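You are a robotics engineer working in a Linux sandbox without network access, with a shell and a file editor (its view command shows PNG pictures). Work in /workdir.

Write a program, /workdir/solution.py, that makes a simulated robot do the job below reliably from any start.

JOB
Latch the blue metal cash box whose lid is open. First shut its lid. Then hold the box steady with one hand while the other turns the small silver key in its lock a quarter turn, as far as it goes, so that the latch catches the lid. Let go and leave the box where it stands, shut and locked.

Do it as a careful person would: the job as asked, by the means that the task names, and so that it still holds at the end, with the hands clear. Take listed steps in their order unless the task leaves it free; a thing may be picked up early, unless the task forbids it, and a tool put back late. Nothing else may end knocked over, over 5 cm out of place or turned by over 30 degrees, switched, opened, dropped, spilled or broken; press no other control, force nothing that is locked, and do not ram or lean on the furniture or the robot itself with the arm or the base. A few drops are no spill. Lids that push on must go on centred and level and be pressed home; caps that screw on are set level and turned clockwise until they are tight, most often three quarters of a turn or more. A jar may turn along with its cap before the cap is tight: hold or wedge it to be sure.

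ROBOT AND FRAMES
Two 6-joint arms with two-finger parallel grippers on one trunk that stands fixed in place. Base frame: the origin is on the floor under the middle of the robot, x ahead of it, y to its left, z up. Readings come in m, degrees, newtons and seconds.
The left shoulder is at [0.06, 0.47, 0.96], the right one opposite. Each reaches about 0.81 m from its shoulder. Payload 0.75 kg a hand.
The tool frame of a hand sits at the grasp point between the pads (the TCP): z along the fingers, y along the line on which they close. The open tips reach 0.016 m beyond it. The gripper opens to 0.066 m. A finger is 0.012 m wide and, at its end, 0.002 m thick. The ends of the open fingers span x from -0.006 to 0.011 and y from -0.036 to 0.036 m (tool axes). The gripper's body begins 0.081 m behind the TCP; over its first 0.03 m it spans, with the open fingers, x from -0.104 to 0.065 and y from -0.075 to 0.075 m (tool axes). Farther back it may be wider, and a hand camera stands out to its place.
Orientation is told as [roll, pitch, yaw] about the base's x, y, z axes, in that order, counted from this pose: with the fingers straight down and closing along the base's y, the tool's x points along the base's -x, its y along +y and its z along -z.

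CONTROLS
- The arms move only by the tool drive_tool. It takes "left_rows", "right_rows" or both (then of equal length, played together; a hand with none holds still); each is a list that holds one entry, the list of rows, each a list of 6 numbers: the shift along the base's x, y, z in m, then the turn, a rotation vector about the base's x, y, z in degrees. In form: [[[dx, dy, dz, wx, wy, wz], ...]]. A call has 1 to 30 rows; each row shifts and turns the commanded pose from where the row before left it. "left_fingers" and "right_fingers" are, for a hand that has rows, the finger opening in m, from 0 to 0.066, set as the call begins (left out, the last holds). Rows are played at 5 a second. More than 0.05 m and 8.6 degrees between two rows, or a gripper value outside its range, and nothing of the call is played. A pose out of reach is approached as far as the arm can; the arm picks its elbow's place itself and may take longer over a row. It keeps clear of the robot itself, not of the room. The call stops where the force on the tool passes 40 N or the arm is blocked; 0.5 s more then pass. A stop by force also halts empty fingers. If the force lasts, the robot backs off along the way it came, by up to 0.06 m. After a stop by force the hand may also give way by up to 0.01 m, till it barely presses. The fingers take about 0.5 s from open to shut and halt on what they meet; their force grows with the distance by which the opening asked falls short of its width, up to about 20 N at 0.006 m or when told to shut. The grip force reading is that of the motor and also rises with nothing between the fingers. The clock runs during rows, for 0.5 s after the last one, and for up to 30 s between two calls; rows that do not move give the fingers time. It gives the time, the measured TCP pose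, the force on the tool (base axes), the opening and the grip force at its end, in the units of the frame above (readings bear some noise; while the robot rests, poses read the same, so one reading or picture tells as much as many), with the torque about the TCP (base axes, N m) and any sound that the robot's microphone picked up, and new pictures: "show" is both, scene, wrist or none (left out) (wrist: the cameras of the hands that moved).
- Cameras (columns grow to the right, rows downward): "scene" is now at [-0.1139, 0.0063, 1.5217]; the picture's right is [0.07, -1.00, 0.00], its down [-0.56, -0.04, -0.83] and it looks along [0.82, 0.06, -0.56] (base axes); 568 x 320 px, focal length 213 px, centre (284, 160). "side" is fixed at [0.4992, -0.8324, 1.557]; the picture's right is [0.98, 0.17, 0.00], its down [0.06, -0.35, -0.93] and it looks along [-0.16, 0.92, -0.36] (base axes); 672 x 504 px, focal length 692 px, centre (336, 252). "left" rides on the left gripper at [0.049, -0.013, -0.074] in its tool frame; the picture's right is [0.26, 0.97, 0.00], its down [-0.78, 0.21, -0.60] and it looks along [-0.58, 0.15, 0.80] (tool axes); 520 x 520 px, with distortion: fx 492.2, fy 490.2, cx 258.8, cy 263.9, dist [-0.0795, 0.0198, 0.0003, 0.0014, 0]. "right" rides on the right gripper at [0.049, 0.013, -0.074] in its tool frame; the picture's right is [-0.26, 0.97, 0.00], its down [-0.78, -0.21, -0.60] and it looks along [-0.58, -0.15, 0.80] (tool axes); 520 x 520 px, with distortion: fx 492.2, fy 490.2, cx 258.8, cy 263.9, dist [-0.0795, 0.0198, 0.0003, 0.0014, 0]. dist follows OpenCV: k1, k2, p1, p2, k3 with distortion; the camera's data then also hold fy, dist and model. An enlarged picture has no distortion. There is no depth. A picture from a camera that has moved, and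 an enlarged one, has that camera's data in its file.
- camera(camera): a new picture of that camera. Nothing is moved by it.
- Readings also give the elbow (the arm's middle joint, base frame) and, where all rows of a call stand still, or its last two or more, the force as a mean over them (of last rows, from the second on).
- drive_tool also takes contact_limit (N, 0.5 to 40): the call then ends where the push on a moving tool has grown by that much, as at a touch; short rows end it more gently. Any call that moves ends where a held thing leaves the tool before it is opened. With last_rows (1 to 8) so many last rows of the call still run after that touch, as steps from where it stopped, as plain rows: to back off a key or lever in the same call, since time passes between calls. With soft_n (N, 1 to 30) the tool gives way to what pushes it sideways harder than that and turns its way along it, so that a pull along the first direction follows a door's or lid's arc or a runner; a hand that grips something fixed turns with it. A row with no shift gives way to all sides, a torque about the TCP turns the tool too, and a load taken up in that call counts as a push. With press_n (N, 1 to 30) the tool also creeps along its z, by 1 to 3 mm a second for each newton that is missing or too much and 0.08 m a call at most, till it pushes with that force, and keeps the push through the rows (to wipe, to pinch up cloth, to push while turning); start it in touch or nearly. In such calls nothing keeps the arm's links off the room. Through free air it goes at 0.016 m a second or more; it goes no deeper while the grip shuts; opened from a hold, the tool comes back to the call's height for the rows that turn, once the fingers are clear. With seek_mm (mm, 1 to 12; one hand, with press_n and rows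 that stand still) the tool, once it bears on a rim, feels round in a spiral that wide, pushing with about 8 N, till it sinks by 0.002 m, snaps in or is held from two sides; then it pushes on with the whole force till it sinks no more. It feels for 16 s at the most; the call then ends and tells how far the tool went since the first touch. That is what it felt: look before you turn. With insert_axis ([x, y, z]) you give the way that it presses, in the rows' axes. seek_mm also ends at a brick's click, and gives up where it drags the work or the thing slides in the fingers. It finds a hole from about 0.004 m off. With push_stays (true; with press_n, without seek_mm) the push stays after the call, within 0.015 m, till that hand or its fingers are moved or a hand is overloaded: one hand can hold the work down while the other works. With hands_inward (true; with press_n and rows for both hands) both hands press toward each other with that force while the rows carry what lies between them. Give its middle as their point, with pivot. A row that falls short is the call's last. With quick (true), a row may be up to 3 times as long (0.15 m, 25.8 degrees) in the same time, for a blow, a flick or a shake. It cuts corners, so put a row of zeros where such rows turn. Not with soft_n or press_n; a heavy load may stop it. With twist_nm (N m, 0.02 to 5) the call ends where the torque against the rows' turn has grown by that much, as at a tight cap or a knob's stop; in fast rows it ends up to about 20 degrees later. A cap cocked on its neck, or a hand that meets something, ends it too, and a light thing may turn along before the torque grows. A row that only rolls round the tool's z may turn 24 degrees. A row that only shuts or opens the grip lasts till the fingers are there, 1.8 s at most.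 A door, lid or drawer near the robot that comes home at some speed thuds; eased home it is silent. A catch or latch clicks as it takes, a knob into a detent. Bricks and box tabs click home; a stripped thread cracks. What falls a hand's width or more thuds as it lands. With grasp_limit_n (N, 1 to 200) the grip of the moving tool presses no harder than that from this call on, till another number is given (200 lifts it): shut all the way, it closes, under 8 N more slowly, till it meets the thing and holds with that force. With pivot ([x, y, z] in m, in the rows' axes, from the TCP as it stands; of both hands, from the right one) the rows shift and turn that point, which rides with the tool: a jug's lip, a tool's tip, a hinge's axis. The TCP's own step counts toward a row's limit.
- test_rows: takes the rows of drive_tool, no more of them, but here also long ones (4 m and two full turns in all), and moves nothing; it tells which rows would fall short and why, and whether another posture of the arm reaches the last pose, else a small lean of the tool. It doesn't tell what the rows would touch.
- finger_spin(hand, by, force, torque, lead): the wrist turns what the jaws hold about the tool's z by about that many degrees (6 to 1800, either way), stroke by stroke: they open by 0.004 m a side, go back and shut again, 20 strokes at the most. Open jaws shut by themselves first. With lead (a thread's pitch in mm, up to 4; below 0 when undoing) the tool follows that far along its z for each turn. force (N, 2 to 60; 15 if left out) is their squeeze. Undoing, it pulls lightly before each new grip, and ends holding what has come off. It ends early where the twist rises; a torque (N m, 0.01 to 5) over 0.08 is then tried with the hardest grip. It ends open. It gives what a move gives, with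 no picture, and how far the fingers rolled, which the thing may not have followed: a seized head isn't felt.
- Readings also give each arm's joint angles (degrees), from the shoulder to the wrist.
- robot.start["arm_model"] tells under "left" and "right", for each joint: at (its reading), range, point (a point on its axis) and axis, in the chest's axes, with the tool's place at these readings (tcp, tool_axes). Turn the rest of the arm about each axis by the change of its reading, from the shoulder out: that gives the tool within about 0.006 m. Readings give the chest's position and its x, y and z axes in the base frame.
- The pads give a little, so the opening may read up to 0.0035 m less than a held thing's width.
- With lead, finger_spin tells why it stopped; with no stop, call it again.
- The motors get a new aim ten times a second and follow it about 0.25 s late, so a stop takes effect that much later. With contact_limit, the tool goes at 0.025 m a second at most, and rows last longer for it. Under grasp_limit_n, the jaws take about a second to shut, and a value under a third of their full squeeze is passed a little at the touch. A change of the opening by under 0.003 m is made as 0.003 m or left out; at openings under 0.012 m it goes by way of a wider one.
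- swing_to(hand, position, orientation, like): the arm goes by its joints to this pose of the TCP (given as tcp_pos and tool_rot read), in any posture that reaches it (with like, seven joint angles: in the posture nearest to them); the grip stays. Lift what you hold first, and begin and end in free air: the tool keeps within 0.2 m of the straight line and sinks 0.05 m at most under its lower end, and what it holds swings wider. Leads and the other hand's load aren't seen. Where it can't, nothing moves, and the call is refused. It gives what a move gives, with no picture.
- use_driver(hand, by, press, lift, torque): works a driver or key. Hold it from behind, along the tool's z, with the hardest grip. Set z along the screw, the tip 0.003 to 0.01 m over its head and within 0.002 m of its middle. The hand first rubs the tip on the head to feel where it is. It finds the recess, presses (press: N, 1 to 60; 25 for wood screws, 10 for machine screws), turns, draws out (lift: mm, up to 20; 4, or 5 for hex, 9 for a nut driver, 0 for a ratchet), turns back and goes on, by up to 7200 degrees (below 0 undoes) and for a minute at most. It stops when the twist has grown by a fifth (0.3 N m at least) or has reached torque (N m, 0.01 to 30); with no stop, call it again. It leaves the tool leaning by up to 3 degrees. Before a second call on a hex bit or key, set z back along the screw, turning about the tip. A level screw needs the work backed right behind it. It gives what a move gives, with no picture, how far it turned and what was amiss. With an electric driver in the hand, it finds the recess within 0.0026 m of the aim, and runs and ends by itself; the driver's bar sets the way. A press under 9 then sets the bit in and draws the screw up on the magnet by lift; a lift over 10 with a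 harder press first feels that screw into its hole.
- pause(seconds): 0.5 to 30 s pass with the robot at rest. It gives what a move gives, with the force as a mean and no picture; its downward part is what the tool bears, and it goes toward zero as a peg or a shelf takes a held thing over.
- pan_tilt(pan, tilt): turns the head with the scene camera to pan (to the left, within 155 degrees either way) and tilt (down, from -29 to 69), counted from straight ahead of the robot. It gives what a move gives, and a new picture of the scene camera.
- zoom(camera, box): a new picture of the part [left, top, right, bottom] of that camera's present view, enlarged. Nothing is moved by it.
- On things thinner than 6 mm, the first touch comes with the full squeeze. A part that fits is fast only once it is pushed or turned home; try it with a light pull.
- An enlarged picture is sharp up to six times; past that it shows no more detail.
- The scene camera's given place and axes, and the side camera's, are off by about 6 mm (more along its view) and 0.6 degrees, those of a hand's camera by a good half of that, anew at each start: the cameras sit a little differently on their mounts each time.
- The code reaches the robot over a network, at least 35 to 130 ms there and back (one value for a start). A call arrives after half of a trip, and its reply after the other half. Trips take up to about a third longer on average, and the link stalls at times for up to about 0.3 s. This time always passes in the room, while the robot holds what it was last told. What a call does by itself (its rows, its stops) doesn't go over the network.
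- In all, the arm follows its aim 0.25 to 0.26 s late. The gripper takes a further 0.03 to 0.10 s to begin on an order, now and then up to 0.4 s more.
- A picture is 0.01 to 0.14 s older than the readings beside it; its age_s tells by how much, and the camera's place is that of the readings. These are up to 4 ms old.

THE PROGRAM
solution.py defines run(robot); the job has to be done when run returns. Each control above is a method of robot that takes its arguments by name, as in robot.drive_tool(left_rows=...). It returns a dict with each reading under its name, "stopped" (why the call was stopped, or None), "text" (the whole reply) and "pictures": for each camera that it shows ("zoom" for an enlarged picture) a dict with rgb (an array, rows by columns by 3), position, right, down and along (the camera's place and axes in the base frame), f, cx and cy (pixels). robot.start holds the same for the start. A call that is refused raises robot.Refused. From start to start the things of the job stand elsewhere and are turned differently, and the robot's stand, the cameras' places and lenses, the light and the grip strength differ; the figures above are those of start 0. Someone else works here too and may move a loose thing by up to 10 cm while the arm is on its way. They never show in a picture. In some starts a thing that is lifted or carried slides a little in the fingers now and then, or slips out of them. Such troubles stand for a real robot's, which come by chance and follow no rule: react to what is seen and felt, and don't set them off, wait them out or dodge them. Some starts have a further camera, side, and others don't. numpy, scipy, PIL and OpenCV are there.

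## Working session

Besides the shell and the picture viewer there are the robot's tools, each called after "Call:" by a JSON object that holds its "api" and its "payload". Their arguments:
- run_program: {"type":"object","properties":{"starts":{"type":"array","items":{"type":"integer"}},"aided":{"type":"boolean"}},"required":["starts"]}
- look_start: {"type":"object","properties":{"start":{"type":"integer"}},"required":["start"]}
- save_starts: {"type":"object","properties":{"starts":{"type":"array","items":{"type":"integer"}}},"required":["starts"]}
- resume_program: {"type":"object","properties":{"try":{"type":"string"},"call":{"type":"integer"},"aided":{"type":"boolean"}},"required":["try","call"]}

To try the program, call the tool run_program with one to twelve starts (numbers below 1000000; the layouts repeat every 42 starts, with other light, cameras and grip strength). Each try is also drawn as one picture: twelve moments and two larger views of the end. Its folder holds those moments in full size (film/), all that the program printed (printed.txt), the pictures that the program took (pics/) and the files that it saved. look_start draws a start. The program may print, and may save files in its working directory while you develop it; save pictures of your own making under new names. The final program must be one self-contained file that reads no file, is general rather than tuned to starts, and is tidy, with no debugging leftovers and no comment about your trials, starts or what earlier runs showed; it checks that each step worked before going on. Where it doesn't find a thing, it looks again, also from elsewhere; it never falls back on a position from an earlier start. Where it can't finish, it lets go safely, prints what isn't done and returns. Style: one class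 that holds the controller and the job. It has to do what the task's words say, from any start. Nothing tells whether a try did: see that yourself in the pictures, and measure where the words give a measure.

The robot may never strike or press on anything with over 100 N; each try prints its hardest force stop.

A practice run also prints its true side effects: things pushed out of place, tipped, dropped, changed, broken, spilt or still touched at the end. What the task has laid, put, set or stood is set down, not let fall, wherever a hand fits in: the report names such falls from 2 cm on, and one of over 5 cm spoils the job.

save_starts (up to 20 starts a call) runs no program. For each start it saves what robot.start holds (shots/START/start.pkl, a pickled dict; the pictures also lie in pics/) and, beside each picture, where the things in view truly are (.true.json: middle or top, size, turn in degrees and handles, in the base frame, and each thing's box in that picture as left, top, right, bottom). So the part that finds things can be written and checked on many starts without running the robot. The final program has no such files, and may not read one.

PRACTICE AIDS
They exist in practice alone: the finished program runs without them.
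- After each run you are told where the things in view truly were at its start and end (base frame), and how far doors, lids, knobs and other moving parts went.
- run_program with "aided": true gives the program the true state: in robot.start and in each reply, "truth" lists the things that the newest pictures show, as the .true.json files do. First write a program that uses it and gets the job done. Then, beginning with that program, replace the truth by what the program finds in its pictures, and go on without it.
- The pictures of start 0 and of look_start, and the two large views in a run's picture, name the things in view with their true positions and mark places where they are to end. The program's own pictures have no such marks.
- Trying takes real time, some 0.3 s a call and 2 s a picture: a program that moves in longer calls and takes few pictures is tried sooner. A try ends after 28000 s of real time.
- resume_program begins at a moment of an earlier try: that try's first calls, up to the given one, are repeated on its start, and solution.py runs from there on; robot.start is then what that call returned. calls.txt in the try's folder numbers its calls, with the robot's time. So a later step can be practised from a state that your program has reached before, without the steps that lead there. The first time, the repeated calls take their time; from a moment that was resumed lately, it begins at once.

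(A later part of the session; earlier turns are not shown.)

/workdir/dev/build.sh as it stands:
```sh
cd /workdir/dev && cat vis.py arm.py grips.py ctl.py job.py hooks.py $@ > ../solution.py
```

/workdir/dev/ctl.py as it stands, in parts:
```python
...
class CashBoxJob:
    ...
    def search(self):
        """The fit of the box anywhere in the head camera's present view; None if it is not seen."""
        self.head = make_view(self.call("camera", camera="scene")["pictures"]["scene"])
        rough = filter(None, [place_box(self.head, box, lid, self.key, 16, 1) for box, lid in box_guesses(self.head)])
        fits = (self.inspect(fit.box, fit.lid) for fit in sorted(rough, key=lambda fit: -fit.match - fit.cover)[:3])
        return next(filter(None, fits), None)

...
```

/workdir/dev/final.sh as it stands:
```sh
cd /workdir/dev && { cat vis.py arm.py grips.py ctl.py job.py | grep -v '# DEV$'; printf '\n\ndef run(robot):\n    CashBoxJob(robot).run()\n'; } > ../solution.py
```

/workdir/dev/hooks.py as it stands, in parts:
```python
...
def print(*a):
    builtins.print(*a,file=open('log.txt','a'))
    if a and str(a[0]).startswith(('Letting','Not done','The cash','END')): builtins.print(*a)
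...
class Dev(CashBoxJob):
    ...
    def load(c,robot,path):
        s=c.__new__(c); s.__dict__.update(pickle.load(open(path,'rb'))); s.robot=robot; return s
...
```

```bash
cd /workdir/dev; cat > t45.py <<'E'
import glob,pickle,re,sys,numpy as np,ast
for d in sorted(sum((glob.glob(f'/workdir/runs/{p}_*') for p in sys.argv[1:]),[])):
    log=open(d+'/log.txt').read().splitlines(); mv=[]
    with open(d+'/moves.pkl','rb') as f:
        while True:
            try: mv.append(pickle.load(f))
            except EOFError: break
    idx=[i for i,l in enumerate(log) if 'thud' in l]
    if not idx: print(d[14:],'no thud'); continue
    i=idx[0]; n=int(re.search(r'call (\d+)',log[i]).group(1))
    st=[l for l in log[:i] if l.startswith('settle')][-1]
    ns=int(re.search(r' n (\d+)',st).group(1)); e=ast.literal_eval(re.search(r"'err', (\[.*?\])",st).group(1))
    tr=lambda l: ast.literal_eval(l[l.index('{'):])
    b=[l for l in log[:i] if ' look ' in l and '{' in l][-1]; a=[l for l in log[i:] if ' look ' in l and '{' in l][0]
    mvd=np.linalg.norm(np.subtract(tr(a)['box'][:2],tr(b)['box'][:2]))*1e3
    style=re.search(r'\(.*?\)',[l for l in log[:i] if l.startswith('PLAN')][-1])[0]
    W=[l.split('WATCH')[1].strip() for l in log if 'WATCH' in l]
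    print(f'{d[14:]:13s} {style:14s} ez {e[2]:4.1f} steps',[round(float(x['err'][2])*1e3,1) for x in mv if ns<x['n']<=ns+5],f'thud +{n-ns} moved {mvd:.0f} | watch None {W.count("None")}/{len(W)}',
      'lid after',re.search(r'lid (\S+) key',a)[1], 'noisy:',[l.strip()[:90] for l in log if l.strip().startswith('call') and 'thud' not in l and 'click' not in l])
E
python3 t45.py 022
```

```text
022_start422  (-1, 15, 12)   ez -2.4 steps [-0.4, 0.6, 5.3, 1.1, -0.8] thud +3 moved 1 | watch None 0/16 lid after -1.2 noisy: []
022_start425  (-1, -35, 12)  ez  0.5 steps [-0.0, -2.7, 1.6, 3.6, 1.6] thud +3 moved 0 | watch None 1/16 lid after -0.7 noisy: ["call 206 drive_tool t 320.3 stopped: None {'right hand out of reach, approached as far as "]
022_start431  (-1, 0, -15)   ez -0.9 steps [0.6, 0.7, 5.6, -0.8, 0.9] thud +3 moved 1 | watch None 0/16 lid after -0.7 noisy: []
022_start435  (-1, -35, 12)  ez -0.2 steps [0.4, -1.5, -1.3, 0.1, 0.8] thud +3 moved 0 | watch None 1/16 lid after -1.0 noisy: []
```

```bash
cd /workdir/dev; sh build.sh; tail -3 ../solution.py
```

```text
    J=Dev(robot)
    try: J.run()
    finally: print('END',J.n,J.now['clock'],J.truth())
```

Call:
{"api": "run_program", "payload": {"starts": [1261,1263,1266,1267,1269,1271,1273,1276,1279,1282,1286,1288], "aided": true}}

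```text
start 1261: the program ran to its end; ended at 157 s after 94 calls; force stops 0; side effects: none; picture: runs/023_start1261/film.png
truly, at the start (base frame, m): cash box lid middle [0.574, 0.066, 1.092], turned to 105.0 degrees (shut 0.0, open 105.0); cash box middle [0.46, 0.067, 0.994], turned -90.0 degrees; cash box key middle [0.376, 0.071, 0.994], turned to 90.0 degrees (shut 0.0, open 90.0); sponge middle [0.4, 0.73, 0.936]; pen test card middle [0.64, 0.41, 0.92], turned -87.0 degrees; stock card middle [0.64, 0.58, 0.92], turned -90.0 degrees
truly, at the end (base frame, m): cash box lid middle [0.458, 0.067, 1.037], turned to -0.0 degrees (shut 0.0, open 105.0); cash box middle [0.46, 0.069, 0.994], turned -91.0 degrees; cash box key middle [0.376, 0.071, 1.0], turned to 0.0 degrees (shut 0.0, open 90.0); sponge middle [0.4, 0.73, 0.936]; pen test card middle [0.64, 0.41, 0.92], turned -87.0 degrees; stock card middle [0.64, 0.58, 0.92], turned -90.0 degrees
truly, parts that move: cash box lid turns from 0 (shut) to 105 (open) degrees: 105 at the start, -0 to 105 on the way, -0 at the end; cash box key turns from 0 (shut) to 90 (open) degrees: 90 at the start, -0 to 90 on the way, 0 at the end; hang flap turns from 0 (shut) to 150 (open) degrees: -1.8 at the start, -1.8 to -1.8 on the way, -1.8 at the end
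The cash box is shut and locked.
END 94 153.4 {'lid': -0.0, 'box': [0.46, 0.069, 0.994, -91.0], 'key': 0.0}

start 1263: the program ran to its end; ended at 159 s after 94 calls; force stops 0; side effects: none; picture: runs/023_start1263/film.png
truly, at the start (base frame, m): cash box lid middle [0.524, 0.133, 1.092], turned to 105.0 degrees (shut 0.0, open 105.0); cash box middle [0.41, 0.134, 0.994], turned -90.0 degrees; cash box key middle [0.326, 0.138, 0.994], turned to 90.0 degrees (shut 0.0, open 90.0); paper ream middle [0.43, 0.134, 0.944], turned 0.0 degrees; pen test card middle [0.59, 0.71, 0.92], turned -87.0 degrees
truly, at the end (base frame, m): cash box lid middle [0.408, 0.133, 1.037], turned to -0.0 degrees (shut 0.0, open 105.0); cash box middle [0.41, 0.134, 0.994], turned -90.0 degrees; cash box key middle [0.326, 0.136, 1.0], turned to 0.0 degrees (shut 0.0, open 90.0); paper ream middle [0.43, 0.134, 0.944], turned 0.0 degrees
truly, parts that move: cash box lid turns from 0 (shut) to 105 (open) degrees: 105 at the start, -0 to 105 on the way, -0 at the end; cash box key turns from 0 (shut) to 90 (open) degrees: 90 at the start, -0 to 90 on the way, 0 at the end; hang flap turns from 0 (shut) to 150 (open) degrees: -1.8 at the start, -1.8 to -1.8 on the way, -1.8 at the end; pen button slides from 0 (shut) to 7 (open) mm: -0 at the start, -0 to -0 on the way, -0 at the end
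The cash box is shut and locked.
END 94 155.9 {'lid': -0.0, 'box': [0.41, 0.134, 0.994, -90.0], 'key': 0.0}

start 1266: the program ran to its end; ended at 160 s after 97 calls; force stops 0; side effects: none; picture: runs/023_start1266/film.png
truly, at the start (base frame, m): cash box lid middle [0.594, -0.147, 1.092], turned to 105.0 degrees (shut 0.0, open 105.0); cash box middle [0.515, -0.065, 0.994], turned -135.0 degrees; cash box key middle [0.458, -0.003, 0.994], turned to 90.0 degrees (shut 0.0, open 90.0); pen button middle [0.433, -0.661, 1.088], slid to -0.0 (shut 0.0, open 0.007); pen button middle [0.459, -0.645, 1.088], slid to -0.0 (shut 0.0, open 0.007); pen button middle [0.417, -0.677, 1.088], slid to -0.0 (shut 0.0, open 0.007); pen button middle [0.476, -0.631, 1.088], slid to -0.0 (shut 0.0, open 0.007); pen button middle [0.399, -0.688, 1.088], slid to -0.0 (shut 0.0, open 0.007); pen button middle [0.485, -0.623, 1.088], slid to -0.0 (shut 0.0, open 0.007); pocket clip middle [0.47, -0.624, 1.055], turned to -0.0 degrees (shut 0.0, open 7.0); pen button middle [0.505, -0.604, 1.088], slid to -0.0 (shut 0.0, open 0.007); pocket clip middle [0.429, -0.665, 1.054], turned to -0.0 degrees (shut 0.0, open 7.0); pocket clip middle [0.48, -0.625, 1.054], turned to -0.0 degrees (shut 0.0, open 7.0); pen button middle [0.387, -0.706, 1.088], slid to -0.0 (shut 0.0, open 0.007); pen button middle [0.496, -0.634, 1.088], slid to -0.0 (shut 0.0, open 0.007); pen button middle [0.489, -0.646, 1.088], slid to -0.0 (shut 0.0, open 0.007)
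truly, at the end (base frame, m): cash box lid middle [0.512, -0.063, 1.037], turned to -0.0 degrees (shut 0.0, open 105.0); cash box middle [0.514, -0.064, 0.994], turned -135.0 degrees; cash box key middle [0.456, -0.003, 1.0], turned to 0.0 degrees (shut 0.0, open 90.0); pen button middle [0.433, -0.661, 1.088], slid to -0.0 (shut 0.0, open 0.007); pen button middle [0.459, -0.645, 1.088], slid to -0.0 (shut 0.0, open 0.007); pen button middle [0.476, -0.631, 1.088], slid to -0.0 (shut 0.0, open 0.007); pen button middle [0.417, -0.677, 1.088], slid to -0.0 (shut 0.0, open 0.007); pen button middle [0.485, -0.623, 1.088], slid to -0.0 (shut 0.0, open 0.007); pen button middle [0.399, -0.688, 1.088], slid to -0.0 (shut 0.0, open 0.007); pen button middle [0.505, -0.604, 1.088], slid to -0.0 (shut 0.0, open 0.007); pen button middle [0.387, -0.706, 1.088], slid to -0.0 (shut 0.0, open 0.007); pen button middle [0.496, -0.634, 1.088], slid to -0.0 (shut 0.0, open 0.007); pen button middle [0.489, -0.646, 1.088], slid to -0.0 (shut 0.0, open 0.007); pen button middle [0.433, -0.692, 1.088], slid to -0.0 (shut 0.0, open 0.007); pen button middle [0.452, -0.681, 1.088], slid to -0.0 (shut 0.0, open 0.007); gel pen middle [0.435, -0.659, 1.013], turned -47.0 degrees
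truly, parts that move: cash box lid turns from 0 (shut) to 105 (open) degrees: 105 at the start, -0 to 105 on the way, -0 at the end; cash box key turns from 0 (shut) to 90 (open) degrees: 90 at the start, -0 to 90 on the way, 0 at the end; pen button slides from 0 (shut) to 7 (open) mm: -0 at the start, -0 to -0 on the way, -0 at the end; pocket clip turns from 0 (shut) to 7 (open) degrees: -0 at the start, -0 to -0 on the way, -0 at the end; pocket clip turns from 0 (shut) to 7 (open) degrees: -0 at the start, -0 to -0 on the way, -0 at the end; pocket clip turns from 0 (shut) to 7 (open) degrees: -0 at the start, -0 to -0 on the way, -0 at the end; pocket clip turns from 0 (shut) to 7 (open) degrees: -0 at the start, -0 to -0 on the way, -0 at the end; pocket clip turns from 0 (shut) to 7 (open) degrees: -0 at the start, -0 to -0 on the way, -0 at the end
The cash box is shut and locked.
END 96 156.6 {'lid': -0.0, 'box': [0.514, -0.064, 0.994, -135.0], 'key': 0.0}

start 1267: the program ran to its end; ended at 151 s after 87 calls; force stops 0; side effects: none; picture: runs/023_start1267/film.png
truly, at the start (base frame, m): cash box lid middle [0.52, -0.051, 1.092], turned to 105.0 degrees (shut 0.0, open 105.0); cash box middle [0.406, -0.05, 0.994], turned -90.0 degrees; cash box key middle [0.322, -0.046, 0.994], turned to 90.0 degrees (shut 0.0, open 90.0); sponge middle [0.45, 0.73, 0.936]
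truly, at the end (base frame, m): cash box lid middle [0.404, -0.051, 1.037], turned to -0.0 degrees (shut 0.0, open 105.0); cash box middle [0.407, -0.05, 0.994], turned -90.0 degrees; cash box key middle [0.323, -0.047, 1.0], turned to 0.0 degrees (shut 0.0, open 90.0); sponge middle [0.45, 0.73, 0.936]
truly, parts that move: cash box lid turns from 0 (shut) to 105 (open) degrees: 105 at the start, -0 to 105 on the way, -0 at the end; cash box key turns from 0 (shut) to 90 (open) degrees: 90 at the start, -0 to 90 on the way, 0 at the end
The cash box is shut and locked.
END 87 147.5 {'lid': -0.0, 'box': [0.407, -0.05, 0.994, -90.0], 'key': 0.0}

start 1269: the program ran to its end; ended at 154 s after 89 calls; force stops 0; side effects: none; picture: runs/023_start1269/film.png
truly, at the start (base frame, m): cash box lid middle [0.574, 0.064, 1.092], turned to 105.0 degrees (shut 0.0, open 105.0); cash box middle [0.46, 0.065, 0.994], turned -90.0 degrees; cash box key middle [0.376, 0.069, 0.994], turned to 90.0 degrees (shut 0.0, open 90.0); sponge middle [0.4, 0.68, 0.936]; stock card middle [0.64, 0.53, 0.92], turned -90.0 degrees; pen test card middle [0.64, 0.36, 0.92], turned -87.0 degrees; rubber stamp middle [0.64, 0.66, 0.959], turned -90.0 degrees; unsealed ruler middle [0.44, 0.815, 0.921], turned -93.0 degrees
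truly, at the end (base frame, m): cash box lid middle [0.458, 0.064, 1.037], turned to -0.0 degrees (shut 0.0, open 105.0); cash box middle [0.46, 0.066, 0.994], turned -90.0 degrees; cash box key middle [0.376, 0.068, 1.0], turned to 0.0 degrees (shut 0.0, open 90.0); sponge middle [0.4, 0.68, 0.936]; stock card middle [0.64, 0.53, 0.92], turned -90.0 degrees; pen test card middle [0.64, 0.36, 0.92], turned -87.0 degrees; rubber stamp middle [0.64, 0.66, 0.959], turned -90.0 degrees; unsealed ruler middle [0.44, 0.815, 0.921], turned -93.0 degrees
truly, parts that move: cash box lid turns from 0 (shut) to 105 (open) degrees: 105 at the start, -0 to 105 on the way, -0 at the end; cash box key turns from 0 (shut) to 90 (open) degrees: 90 at the start, -0 to 90 on the way, 0 at the end; hang flap turns from 0 (shut) to 150 (open) degrees: -1.8 at the start, -1.8 to -1.8 on the way, -1.8 at the end
The cash box is shut and locked.
END 89 150.9 {'lid': -0.0, 'box': [0.46, 0.066, 0.994, -90.0], 'key': 0.0}

start 1271: the program ran to its end; ended at 164 s after 101 calls; force stops 0; side effects: none; picture: runs/023_start1271/film.png
truly, at the start (base frame, m): cash box lid middle [0.656, -0.092, 1.092], turned to 105.0 degrees (shut 0.0, open 105.0); cash box middle [0.576, -0.011, 0.994], turned -135.0 degrees; cash box key middle [0.52, 0.052, 0.994], turned to 90.0 degrees (shut 0.0, open 90.0); pen button middle [0.505, -0.674, 1.088], slid to -0.0 (shut 0.0, open 0.007); pen button middle [0.485, -0.693, 1.088], slid to -0.0 (shut 0.0, open 0.007); pen button middle [0.476, -0.702, 1.088], slid to -0.0 (shut 0.0, open 0.007); pen button middle [0.459, -0.716, 1.088], slid to -0.0 (shut 0.0, open 0.007); pen button middle [0.433, -0.732, 1.088],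 slid to -0.0 (shut 0.0, open 0.007); pen button middle [0.417, -0.747, 1.088], slid to -0.0 (shut 0.0, open 0.007); pen button middle [0.399, -0.759, 1.088], slid to -0.0 (shut 0.0, open 0.007); pen button middle [0.496, -0.705, 1.088], slid to -0.0 (shut 0.0, open 0.007); pen button middle [0.489, -0.717, 1.088], slid to -0.0 (shut 0.0, open 0.007); gel pen middle [0.505, -0.671, 1.013], turned 91.0 degrees; pen button middle [0.517, -0.693, 1.088], slid to -0.0 (shut 0.0, open 0.007); gel pen middle [0.485, -0.688, 1.013], turned -49.0 degrees; gel pen middle [0.472, -0.699, 1.014], turned -145.0 degrees
truly, at the end (base frame, m): cash box lid middle [0.576, -0.009, 1.037], turned to -0.0 degrees (shut 0.0, open 105.0); cash box middle [0.578, -0.01, 0.994], turned -135.0 degrees; cash box key middle [0.52, 0.051, 1.0], turned to 0.0 degrees (shut 0.0, open 90.0); pen button middle [0.505, -0.674, 1.088], slid to -0.0 (shut 0.0, open 0.007); pen button middle [0.485, -0.693, 1.088], slid to -0.0 (shut 0.0, open 0.007); pen button middle [0.476, -0.702, 1.088], slid to -0.0 (shut 0.0, open 0.007); pen button middle [0.459, -0.716, 1.088], slid to -0.0 (shut 0.0, open 0.007); pen button middle [0.433, -0.732, 1.088], slid to -0.0 (shut 0.0, open 0.007); pen button middle [0.417, -0.747, 1.088], slid to -0.0 (shut 0.0, open 0.007); pen button middle [0.496, -0.705, 1.088], slid to -0.0 (shut 0.0, open 0.007); pen button middle [0.399, -0.759, 1.088], slid to -0.0 (shut 0.0, open 0.007); pen button middle [0.489, -0.717, 1.088], slid to -0.0 (shut 0.0, open 0.007); gel pen middle [0.505, -0.671, 1.013], turned 91.0 degrees; gel pen middle [0.485, -0.688, 1.013], turned -49.0 degrees; pen button middle [0.517, -0.693, 1.088], slid to -0.0 (shut 0.0, open 0.007); gel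 pen middle [0.472, -0.699, 1.014], turned -145.0 degrees
truly, parts that move: cash box lid turns from 0 (shut) to 105 (open) degrees: 105 at the start, -0 to 105 on the way, -0 at the end; cash box key turns from 0 (shut) to 90 (open) degrees: 90 at the start, -0 to 90 on the way, 0 at the end; pen button slides from 0 (shut) to 7 (open) mm: -0 at the start, -0 to -0 on the way, -0 at the end; hang flap turns from 0 (shut) to 150 (open) degrees: -1.8 at the start, -1.8 to -1.8 on the way, -1.8 at the end
The cash box is shut and locked.
END 99 160.9 {'lid': -0.0, 'box': [0.578, -0.01, 0.994, -135.0], 'key': 0.0}

start 1273: the program ran to its end; ended at 154 s after 90 calls; force stops 0; side effects: none; picture: runs/023_start1273/film.png
truly, at the start (base frame, m): cash box lid middle [0.574, 0.067, 1.092], turned to 105.0 degrees (shut 0.0, open 105.0); cash box middle [0.46, 0.068, 0.994], turned -90.0 degrees; cash box key middle [0.376, 0.072, 0.994], turned to 90.0 degrees (shut 0.0, open 90.0); sponge middle [0.4, 0.78, 0.936]; pen test card middle [0.64, 0.46, 0.92], turned -87.0 degrees; stock card middle [0.64, 0.63, 0.92], turned -90.0 degrees
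truly, at the end (base frame, m): cash box lid middle [0.458, 0.068, 1.037], turned to -0.0 degrees (shut 0.0, open 105.0); cash box middle [0.461, 0.069, 0.994], turned -91.0 degrees; cash box key middle [0.376, 0.072, 1.0], turned to 0.0 degrees (shut 0.0, open 90.0); sponge middle [0.4, 0.78, 0.936]; pen test card middle [0.64, 0.46, 0.92], turned -87.0 degrees; stock card middle [0.64, 0.63, 0.92], turned -90.0 degrees
truly, parts that move: cash box lid turns from 0 (shut) to 105 (open) degrees: 105 at the start, -0 to 105 on the way, -0 at the end; cash box key turns from 0 (shut) to 90 (open) degrees: 90 at the start, -0 to 90 on the way, 0 at the end; hang flap turns from 0 (shut) to 150 (open) degrees: -1.8 at the start, -1.8 to -1.8 on the way, -1.8 at the end
The cash box is shut and locked.
END 90 150.7 {'lid': -0.0, 'box': [0.461, 0.069, 0.994, -91.0], 'key': 0.0}

start 1276: the program ran to its end; ended at 160 s after 93 calls; force stops 0; side effects: none; picture: runs/023_start1276/film.png
truly, at the start (base frame, m): cash box lid middle [0.574, 0.109, 1.092], turned to 105.0 degrees (shut 0.0, open 105.0); cash box middle [0.46, 0.11, 0.994], turned -90.0 degrees; cash box key middle [0.376, 0.114, 0.994], turned to 90.0 degrees (shut 0.0, open 90.0); sponge middle [0.4, 0.73, 0.936]; pen test card middle [0.64, 0.41, 0.92], turned -87.0 degrees; stock card middle [0.64, 0.58, 0.92], turned -90.0 degrees
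truly, at the end (base frame, m): cash box lid middle [0.458, 0.108, 1.037], turned to -0.0 degrees (shut 0.0, open 105.0); cash box middle [0.46, 0.109, 0.994], turned -90.0 degrees; cash box key middle [0.376, 0.111, 1.0], turned to 0.0 degrees (shut 0.0, open 90.0); sponge middle [0.4, 0.73, 0.936]; pen test card middle [0.64, 0.41, 0.92], turned -87.0 degrees; stock card middle [0.64, 0.58, 0.92], turned -90.0 degrees
truly, parts that move: cash box lid turns from 0 (shut) to 105 (open) degrees: 105 at the start, -0 to 105 on the way, -0 at the end; cash box key turns from 0 (shut) to 90 (open) degrees: 90 at the start, -0 to 90 on the way, 0 at the end; hang flap turns from 0 (shut) to 150 (open) degrees: -1.8 at the start, -1.8 to -1.8 on the way, -1.8 at the end
The cash box is shut and locked.
END 93 156.6 {'lid': -0.0, 'box': [0.46, 0.109, 0.994, -90.0], 'key': 0.0}

start 1279: the program ran to its end; ended at 165 s after 102 calls; force stops 0; side effects: none; picture: runs/023_start1279/film.png
truly, at the start (base frame, m): cash box lid middle [0.691, -0.121, 1.092], turned to 105.0 degrees (shut 0.0, open 105.0); cash box middle [0.612, -0.039, 0.994], turned -135.0 degrees; cash box key middle [0.555, 0.023, 0.994], turned to 90.0 degrees (shut 0.0, open 90.0); pen button middle [0.47, -0.688, 1.088], slid to -0.0 (shut 0.0, open 0.007); pen button middle [0.503, -0.661, 1.088], slid to -0.0 (shut 0.0, open 0.007); pen button middle [0.488, -0.677, 1.088], slid to -0.0 (shut 0.0, open 0.007); pen button middle [0.457, -0.706, 1.088], slid to -0.0 (shut 0.0, open 0.007); pen button middle [0.53, -0.645, 1.088], slid to -0.0 (shut 0.0, open 0.007); pen button middle [0.445, -0.723, 1.088], slid to -0.0 (shut 0.0, open 0.007); pen button middle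 [0.546, -0.631, 1.088], slid to -0.0 (shut 0.0, open 0.007); pocket clip middle [0.541, -0.624, 1.055], turned to -0.0 degrees (shut 0.0, open 7.0); pen button middle [0.556, -0.623, 1.088], slid to -0.0 (shut 0.0, open 0.007); pen button middle [0.504, -0.692, 1.088], slid to -0.0 (shut 0.0, open 0.007); gel pen middle [0.474, -0.686, 1.013], turned -136.0 degrees; pocket clip middle [0.533, -0.65, 1.054], turned to -0.0 degrees (shut 0.0, open 7.0); pocket clip middle [0.551, -0.625, 1.054], turned to -0.0 degrees (shut 0.0, open 7.0)
truly, at the end (base frame, m): cash box lid middle [0.61, -0.037, 1.037], turned to -0.0 degrees (shut 0.0, open 105.0); cash box middle [0.613, -0.038, 0.994], turned -135.0 degrees; cash box key middle [0.555, 0.023, 1.0], turned to 0.0 degrees (shut 0.0, open 90.0); pen button middle [0.47, -0.688, 1.088], slid to -0.0 (shut 0.0, open 0.007); pen button middle [0.503, -0.661, 1.088], slid to -0.0 (shut 0.0, open 0.007); pen button middle [0.488, -0.677, 1.088], slid to -0.0 (shut 0.0, open 0.007); pen button middle [0.457, -0.706, 1.088], slid to -0.0 (shut 0.0, open 0.007); pen button middle [0.53, -0.645, 1.088], slid to -0.0 (shut 0.0, open 0.007); pen button middle [0.445, -0.723, 1.088], slid to -0.0 (shut 0.0, open 0.007); pen button middle [0.546, -0.631, 1.088], slid to -0.0 (shut 0.0, open 0.007); pocket clip middle [0.541, -0.624, 1.055], turned to -0.0 degrees (shut 0.0, open 7.0); pen button middle [0.556, -0.623, 1.088], slid to -0.0 (shut 0.0, open 0.007); pen button middle [0.504, -0.692, 1.088], slid to -0.0 (shut 0.0, open 0.007); pocket clip middle [0.551, -0.625, 1.054], turned to -0.0 degrees (shut 0.0, open 7.0); gel pen middle [0.474, -0.686, 1.013], turned -136.0 degrees; gel pen middle [0.491, -0.672, 1.013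], turned -138.0 degrees
truly, parts that move: cash box lid turns from 0 (shut) to 105 (open) degrees: 105 at the start, -0 to 105 on the way, -0 at the end; cash box key turns from 0 (shut) to 90 (open) degrees: 90 at the start, -0 to 90 on the way, 0 at the end; pen button slides from 0 (shut) to 7 (open) mm: -0 at the start, -0 to -0 on the way, -0 at the end; pocket clip turns from 0 (shut) to 7 (open) degrees: -0 at the start, -0 to -0 on the way, -0 at the end; pocket clip turns from 0 (shut) to 7 (open) degrees: -0 at the start, -0 to -0 on the way, -0 at the end; pocket clip turns from 0 (shut) to 7 (open) degrees: -0 at the start, -0 to -0 on the way, -0 at the end; pocket clip turns from 0 (shut) to 7 (open) degrees: -0 at the start, -0 to -0 on the way, -0 at the end; pocket clip turns from 0 (shut) to 7 (open) degrees: -0 at the start, -0 to -0 on the way, -0 at the end
The cash box is shut and locked.
END 102 162.1 {'lid': -0.0, 'box': [0.613, -0.038, 0.994, -135.0], 'key': 0.0}

start 1282: the program ran to its end; ended at 158 s after 93 calls; force stops 0; side effects: none; picture: runs/023_start1282/film.png
truly, at the start (base frame, m): cash box lid middle [0.609, -0.101, 1.092], turned to 105.0 degrees (shut 0.0, open 105.0); cash box middle [0.495, -0.1, 0.994], turned -90.0 degrees; cash box key middle [0.411, -0.096, 0.994], turned to 90.0 degrees (shut 0.0, open 90.0); sponge middle [0.5, 0.68, 0.936]
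truly, at the end (base frame, m): cash box lid middle [0.493, -0.098, 1.037], turned to -0.0 degrees (shut 0.0, open 105.0); cash box middle [0.496, -0.096, 0.994], turned -91.0 degrees; cash box key middle [0.412, -0.093, 1.0], turned to 0.0 degrees (shut 0.0, open 90.0)
truly, parts that move: cash box lid turns from 0 (shut) to 105 (open) degrees: 105 at the start, -0 to 105 on the way, -0 at the end; cash box key turns from 0 (shut) to 90 (open) degrees: 90 at the start, -0 to 90 on the way, 0 at the end
The cash box is shut and locked.
END 93 154.8 {'lid': -0.0, 'box': [0.496, -0.096, 0.994, -91.0], 'key': 0.0}

start 1286: the program ran to its end; ended at 161 s after 92 calls; force stops 0; side effects: none; picture: runs/023_start1286/film.png
truly, at the start (base frame, m): cash box lid middle [0.674, -0.11, 1.092], turned to 105.0 degrees (shut 0.0, open 105.0); cash box middle [0.56, -0.109, 0.994], turned -90.0 degrees; cash box key middle [0.476, -0.105, 0.994], turned to 90.0 degrees (shut 0.0, open 90.0); sponge middle [0.5, 0.78, 0.936]
truly, at the end (base frame, m): cash box lid middle [0.558, -0.108, 1.037], turned to -0.0 degrees (shut 0.0, open 105.0); cash box middle [0.56, -0.106, 0.994], turned -90.0 degrees; cash box key middle [0.476, -0.104, 1.0], turned to 0.0 degrees (shut 0.0, open 90.0); sponge middle [0.5, 0.78, 0.936]
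truly, parts that move: cash box lid turns from 0 (shut) to 105 (open) degrees: 105 at the start, -0 to 105 on the way, -0 at the end; cash box key turns from 0 (shut) to 90 (open) degrees: 90 at the start, -0 to 90 on the way, 0 at the end; pen button slides from 0 (shut) to 7 (open) mm: -0 at the start, -0 to -0 on the way, -0 at the end; hang flap turns from 0 (shut) to 150 (open) degrees: -1.8 at the start, -1.8 to -1.8 on the way, -1.8 at the end
The cash box is shut and locked.
END 92 157.4 {'lid': -0.0, 'box': [0.56, -0.106, 0.994, -90.0], 'key': 0.0}

start 1288: the program ran to its end; ended at 153 s after 93 calls; force stops 0; side effects: none; picture: runs/023_start1288/film.png
truly, at the start (base frame, m): cash box lid middle [0.624, 0.144, 1.092], turned to 105.0 degrees (shut 0.0, open 105.0); cash box middle [0.51, 0.145, 0.994], turned -90.0 degrees; cash box key middle [0.426, 0.149, 0.994], turned to 90.0 degrees (shut 0.0, open 90.0); sponge middle [0.45, 0.73, 0.936]
truly, at the end (base frame, m): cash box lid middle [0.506, 0.141, 1.037], turned to -0.0 degrees (shut 0.0, open 105.0); cash box middle [0.509, 0.142, 0.994], turned -90.0 degrees; cash box key middle [0.425, 0.145, 1.0], turned to 0.0 degrees (shut 0.0, open 90.0); sponge middle [0.45, 0.73, 0.936]
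truly, parts that move: cash box lid turns from 0 (shut) to 105 (open) degrees: 105 at the start, -0 to 105 on the way, -0 at the end; cash box key turns from 0 (shut) to 90 (open) degrees: 90 at the start, -0 to 90 on the way, 0 at the end; hang flap turns from 0 (shut) to 150 (open) degrees: -1.8 at the start, -1.8 to -1.8 on the way, -1.8 at the end
The cash box is shut and locked.
END 93 150.0 {'lid': -0.0, 'box': [0.509, 0.142, 0.994, -90.0], 'key': 0.0}
```

```bash
cd /workdir/dev; python3 t45.py 023 | cut -c1-190; sh final.sh; cp ../solution.py final_candidate.py; python3 -c "
import ast,re; s=open('/workdir/solution.py').read(); ast.parse(s); print(len(s.splitlines()), max(map(len,s.splitlines())), re.findall(r'DEV|note_|truth|open\(|pickle',s))"; grep -n '#' ../solution.py | grep -v -- '-----' | cut -c1-150; tail -32 ../solution.py
```

```text
023_start1261 (1, -12, 0)    ez -1.8 steps [-0.1, 1.6, 0.1, 0.9, -0.5] thud +3 moved 0 | watch None 1/6 lid after -0.7 noisy: []
023_start1263 (1, -12, 12)   ez -1.1 steps [0.1, -0.9, -1.1, 0.5, -0.6] thud +3 moved 0 | watch None 0/6 lid after -2.4 noisy: []
023_start1266 (-1, 15, -15)  ez  0.2 steps [-1.3, 1.0, 0.4, 3.9, 0.7] thud +4 moved 0 | watch None 0/6 lid after -0.4 noisy: []
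023_start1267 (-1, 0, 0)     ez  0.4 steps [-0.2, -2.5, 0.9, 1.7, 0.8] thud +3 moved 0 | watch None 0/6 lid after -0.3 noisy: []
023_start1269 (1, -12, 0)    ez -1.6 steps [-0.3, -1.7, 2.8, 2.6, -2.0] thud +3 moved 1 | watch None 0/6 lid after -1.4 noisy: []
023_start1271 (-1, 15, -15)  ez -2.1 steps [-7.1, -4.1, 1.1, 4.7, 0.2] thud +4 moved 1 | watch None 0/6 lid after -0.6 noisy: []
023_start1273 (1, -12, 0)    ez  0.5 steps [0.5, 0.7, -0.1, 2.1, -0.5] thud +4 moved 1 | watch None 0/6 lid after -1.1 noisy: []
023_start1276 (1, -12, 0)    ez -0.9 steps [0.8, 0.5, 0.6, 0.8, 0.3] thud +3 moved 1 | watch None 0/6 lid after -0.7 noisy: []
023_start1279 (-1, 0, -15)   ez  1.7 steps [-1.2, 1.5, 5.3, 0.3, 1.3] thud +3 moved 1 | watch None 0/6 lid after -0.3 noisy: []
023_start1282 (-1, -25, 0)   ez -0.7 steps [1.0, 1.0, 1.5, 0.9, -1.6] thud +3 moved 1 | watch None 0/6 lid after -0.8 noisy: []
023_start1286 (-1, -45, 12)  ez  0.9 steps [-0.1, -0.5, -0.0, 0.9, 3.8] thud +3 moved 0 | watch None 0/6 lid after -1.6 noisy: []
023_start1288 (1, -45, 12)   ez -0.5 steps [0.0, -1.7, -0.3, 1.0, 2.2] thud +3 moved 1 | watch None 0/6 lid after -2.5 noisy: []
1142 120 []
60:# Box frame: origin in the middle of the rim, x from the lock to the hinge, y along the hinge, z up.
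61:# Lid frame: origin on the hinge; key frame: origin on the face of the lock. Both lie as the box frame
62:# when the lid is shut and the key is unlocked (its bow level).
68:LID_STOP = 105  # degrees to which the lid opens
69:AJAR = 15  # degrees up to which the holding hand presses the lid home
70:BENCH = -0.1  # the box stands on a ream of paper
120:GLARE = 130  # paint that mirrors a lamp or a window this brightly no longer looks blue
121:REACHES = (96, 96, 64, 64, 48, 32, 24, 16, 12, 10, 8, 6, 4, 3, 3)  # pixels within which a fit seeks the paint's border
201:    if inv(box)[2, 3] < 0.004 - BODY_HEIGHT:  # seen from so low, what the box stands on hides its foot
410:JOINTS = [0, 1, 3, 4, 5, 6]  # the third reading belongs to no joint
411:STEP_SCALE = np.array([1, 1, 1, 0.0035, 0.0035, 0.0035])  # metres that a shift or a degree counts for
546:WIDE, ROUND_LID, ROUND_KEY = 0.066, 0.042, 0.03  # finger openings
547:HOLD_SPOTS = ((-0.012, 0.045), (-0.028, 0.06), (-0.042, 0.072))  # on the lid, ever nearer to its corner
582:# The least lead (degrees) by which a joint's aim has to run ahead before friction lets it go down or up.
584:# The most that it needs in free air; more would only press on what is in the way.
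586:# What is unknown of a hand's true pose: an offset of each joint, and a further shift and turn.
690:        if self.box is not None:  # a picture tells distance poorly, and the box stays at its height
1026:        if self.tool(hand)[2, 3] > lowest[2, 3] + 0.0025:  # the finger bears on the rim and would drag the box
        """Takes both hands away from the box and back to where they began."""
        for hand in sorted(HANDS, key=lambda hand: -len(self.way_out[hand])):
            self.back_out(hand)
        for hand in 2 * sorted(HANDS, key=lambda hand: -self.tool(hand)[2, 3]):
            if np.abs(self.joints(hand) - self.home[hand]).max() > 8:
                with contextlib.suppress(RuntimeError):
                    self.travel(hand, self.home[hand])

    def run(self):
        """Does what is left of the job, lets go and looks at the result, until the box is shut and locked."""
        for _ in range(6):
            try:
                self.find_box()
                self.shut = self.lid < AJAR
                self.locked = self.locked and self.shut
                if self.locked:
                    break
                if not self.shut:
                    self.shut_lid()
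                self.lock()
            except (RuntimeError, np.linalg.LinAlgError, self.robot.Refused) as trouble:
                print(f"Letting go, as {trouble}.")
            self.let_go()
            self.forget_errors()
        if self.locked:
            print("The cash box is shut and locked.")
        else:
            print("Not done: the box is not locked." if self.shut else "Not done: the box is neither shut nor locked.")


def run(robot):
    CashBoxJob(robot).run()
```

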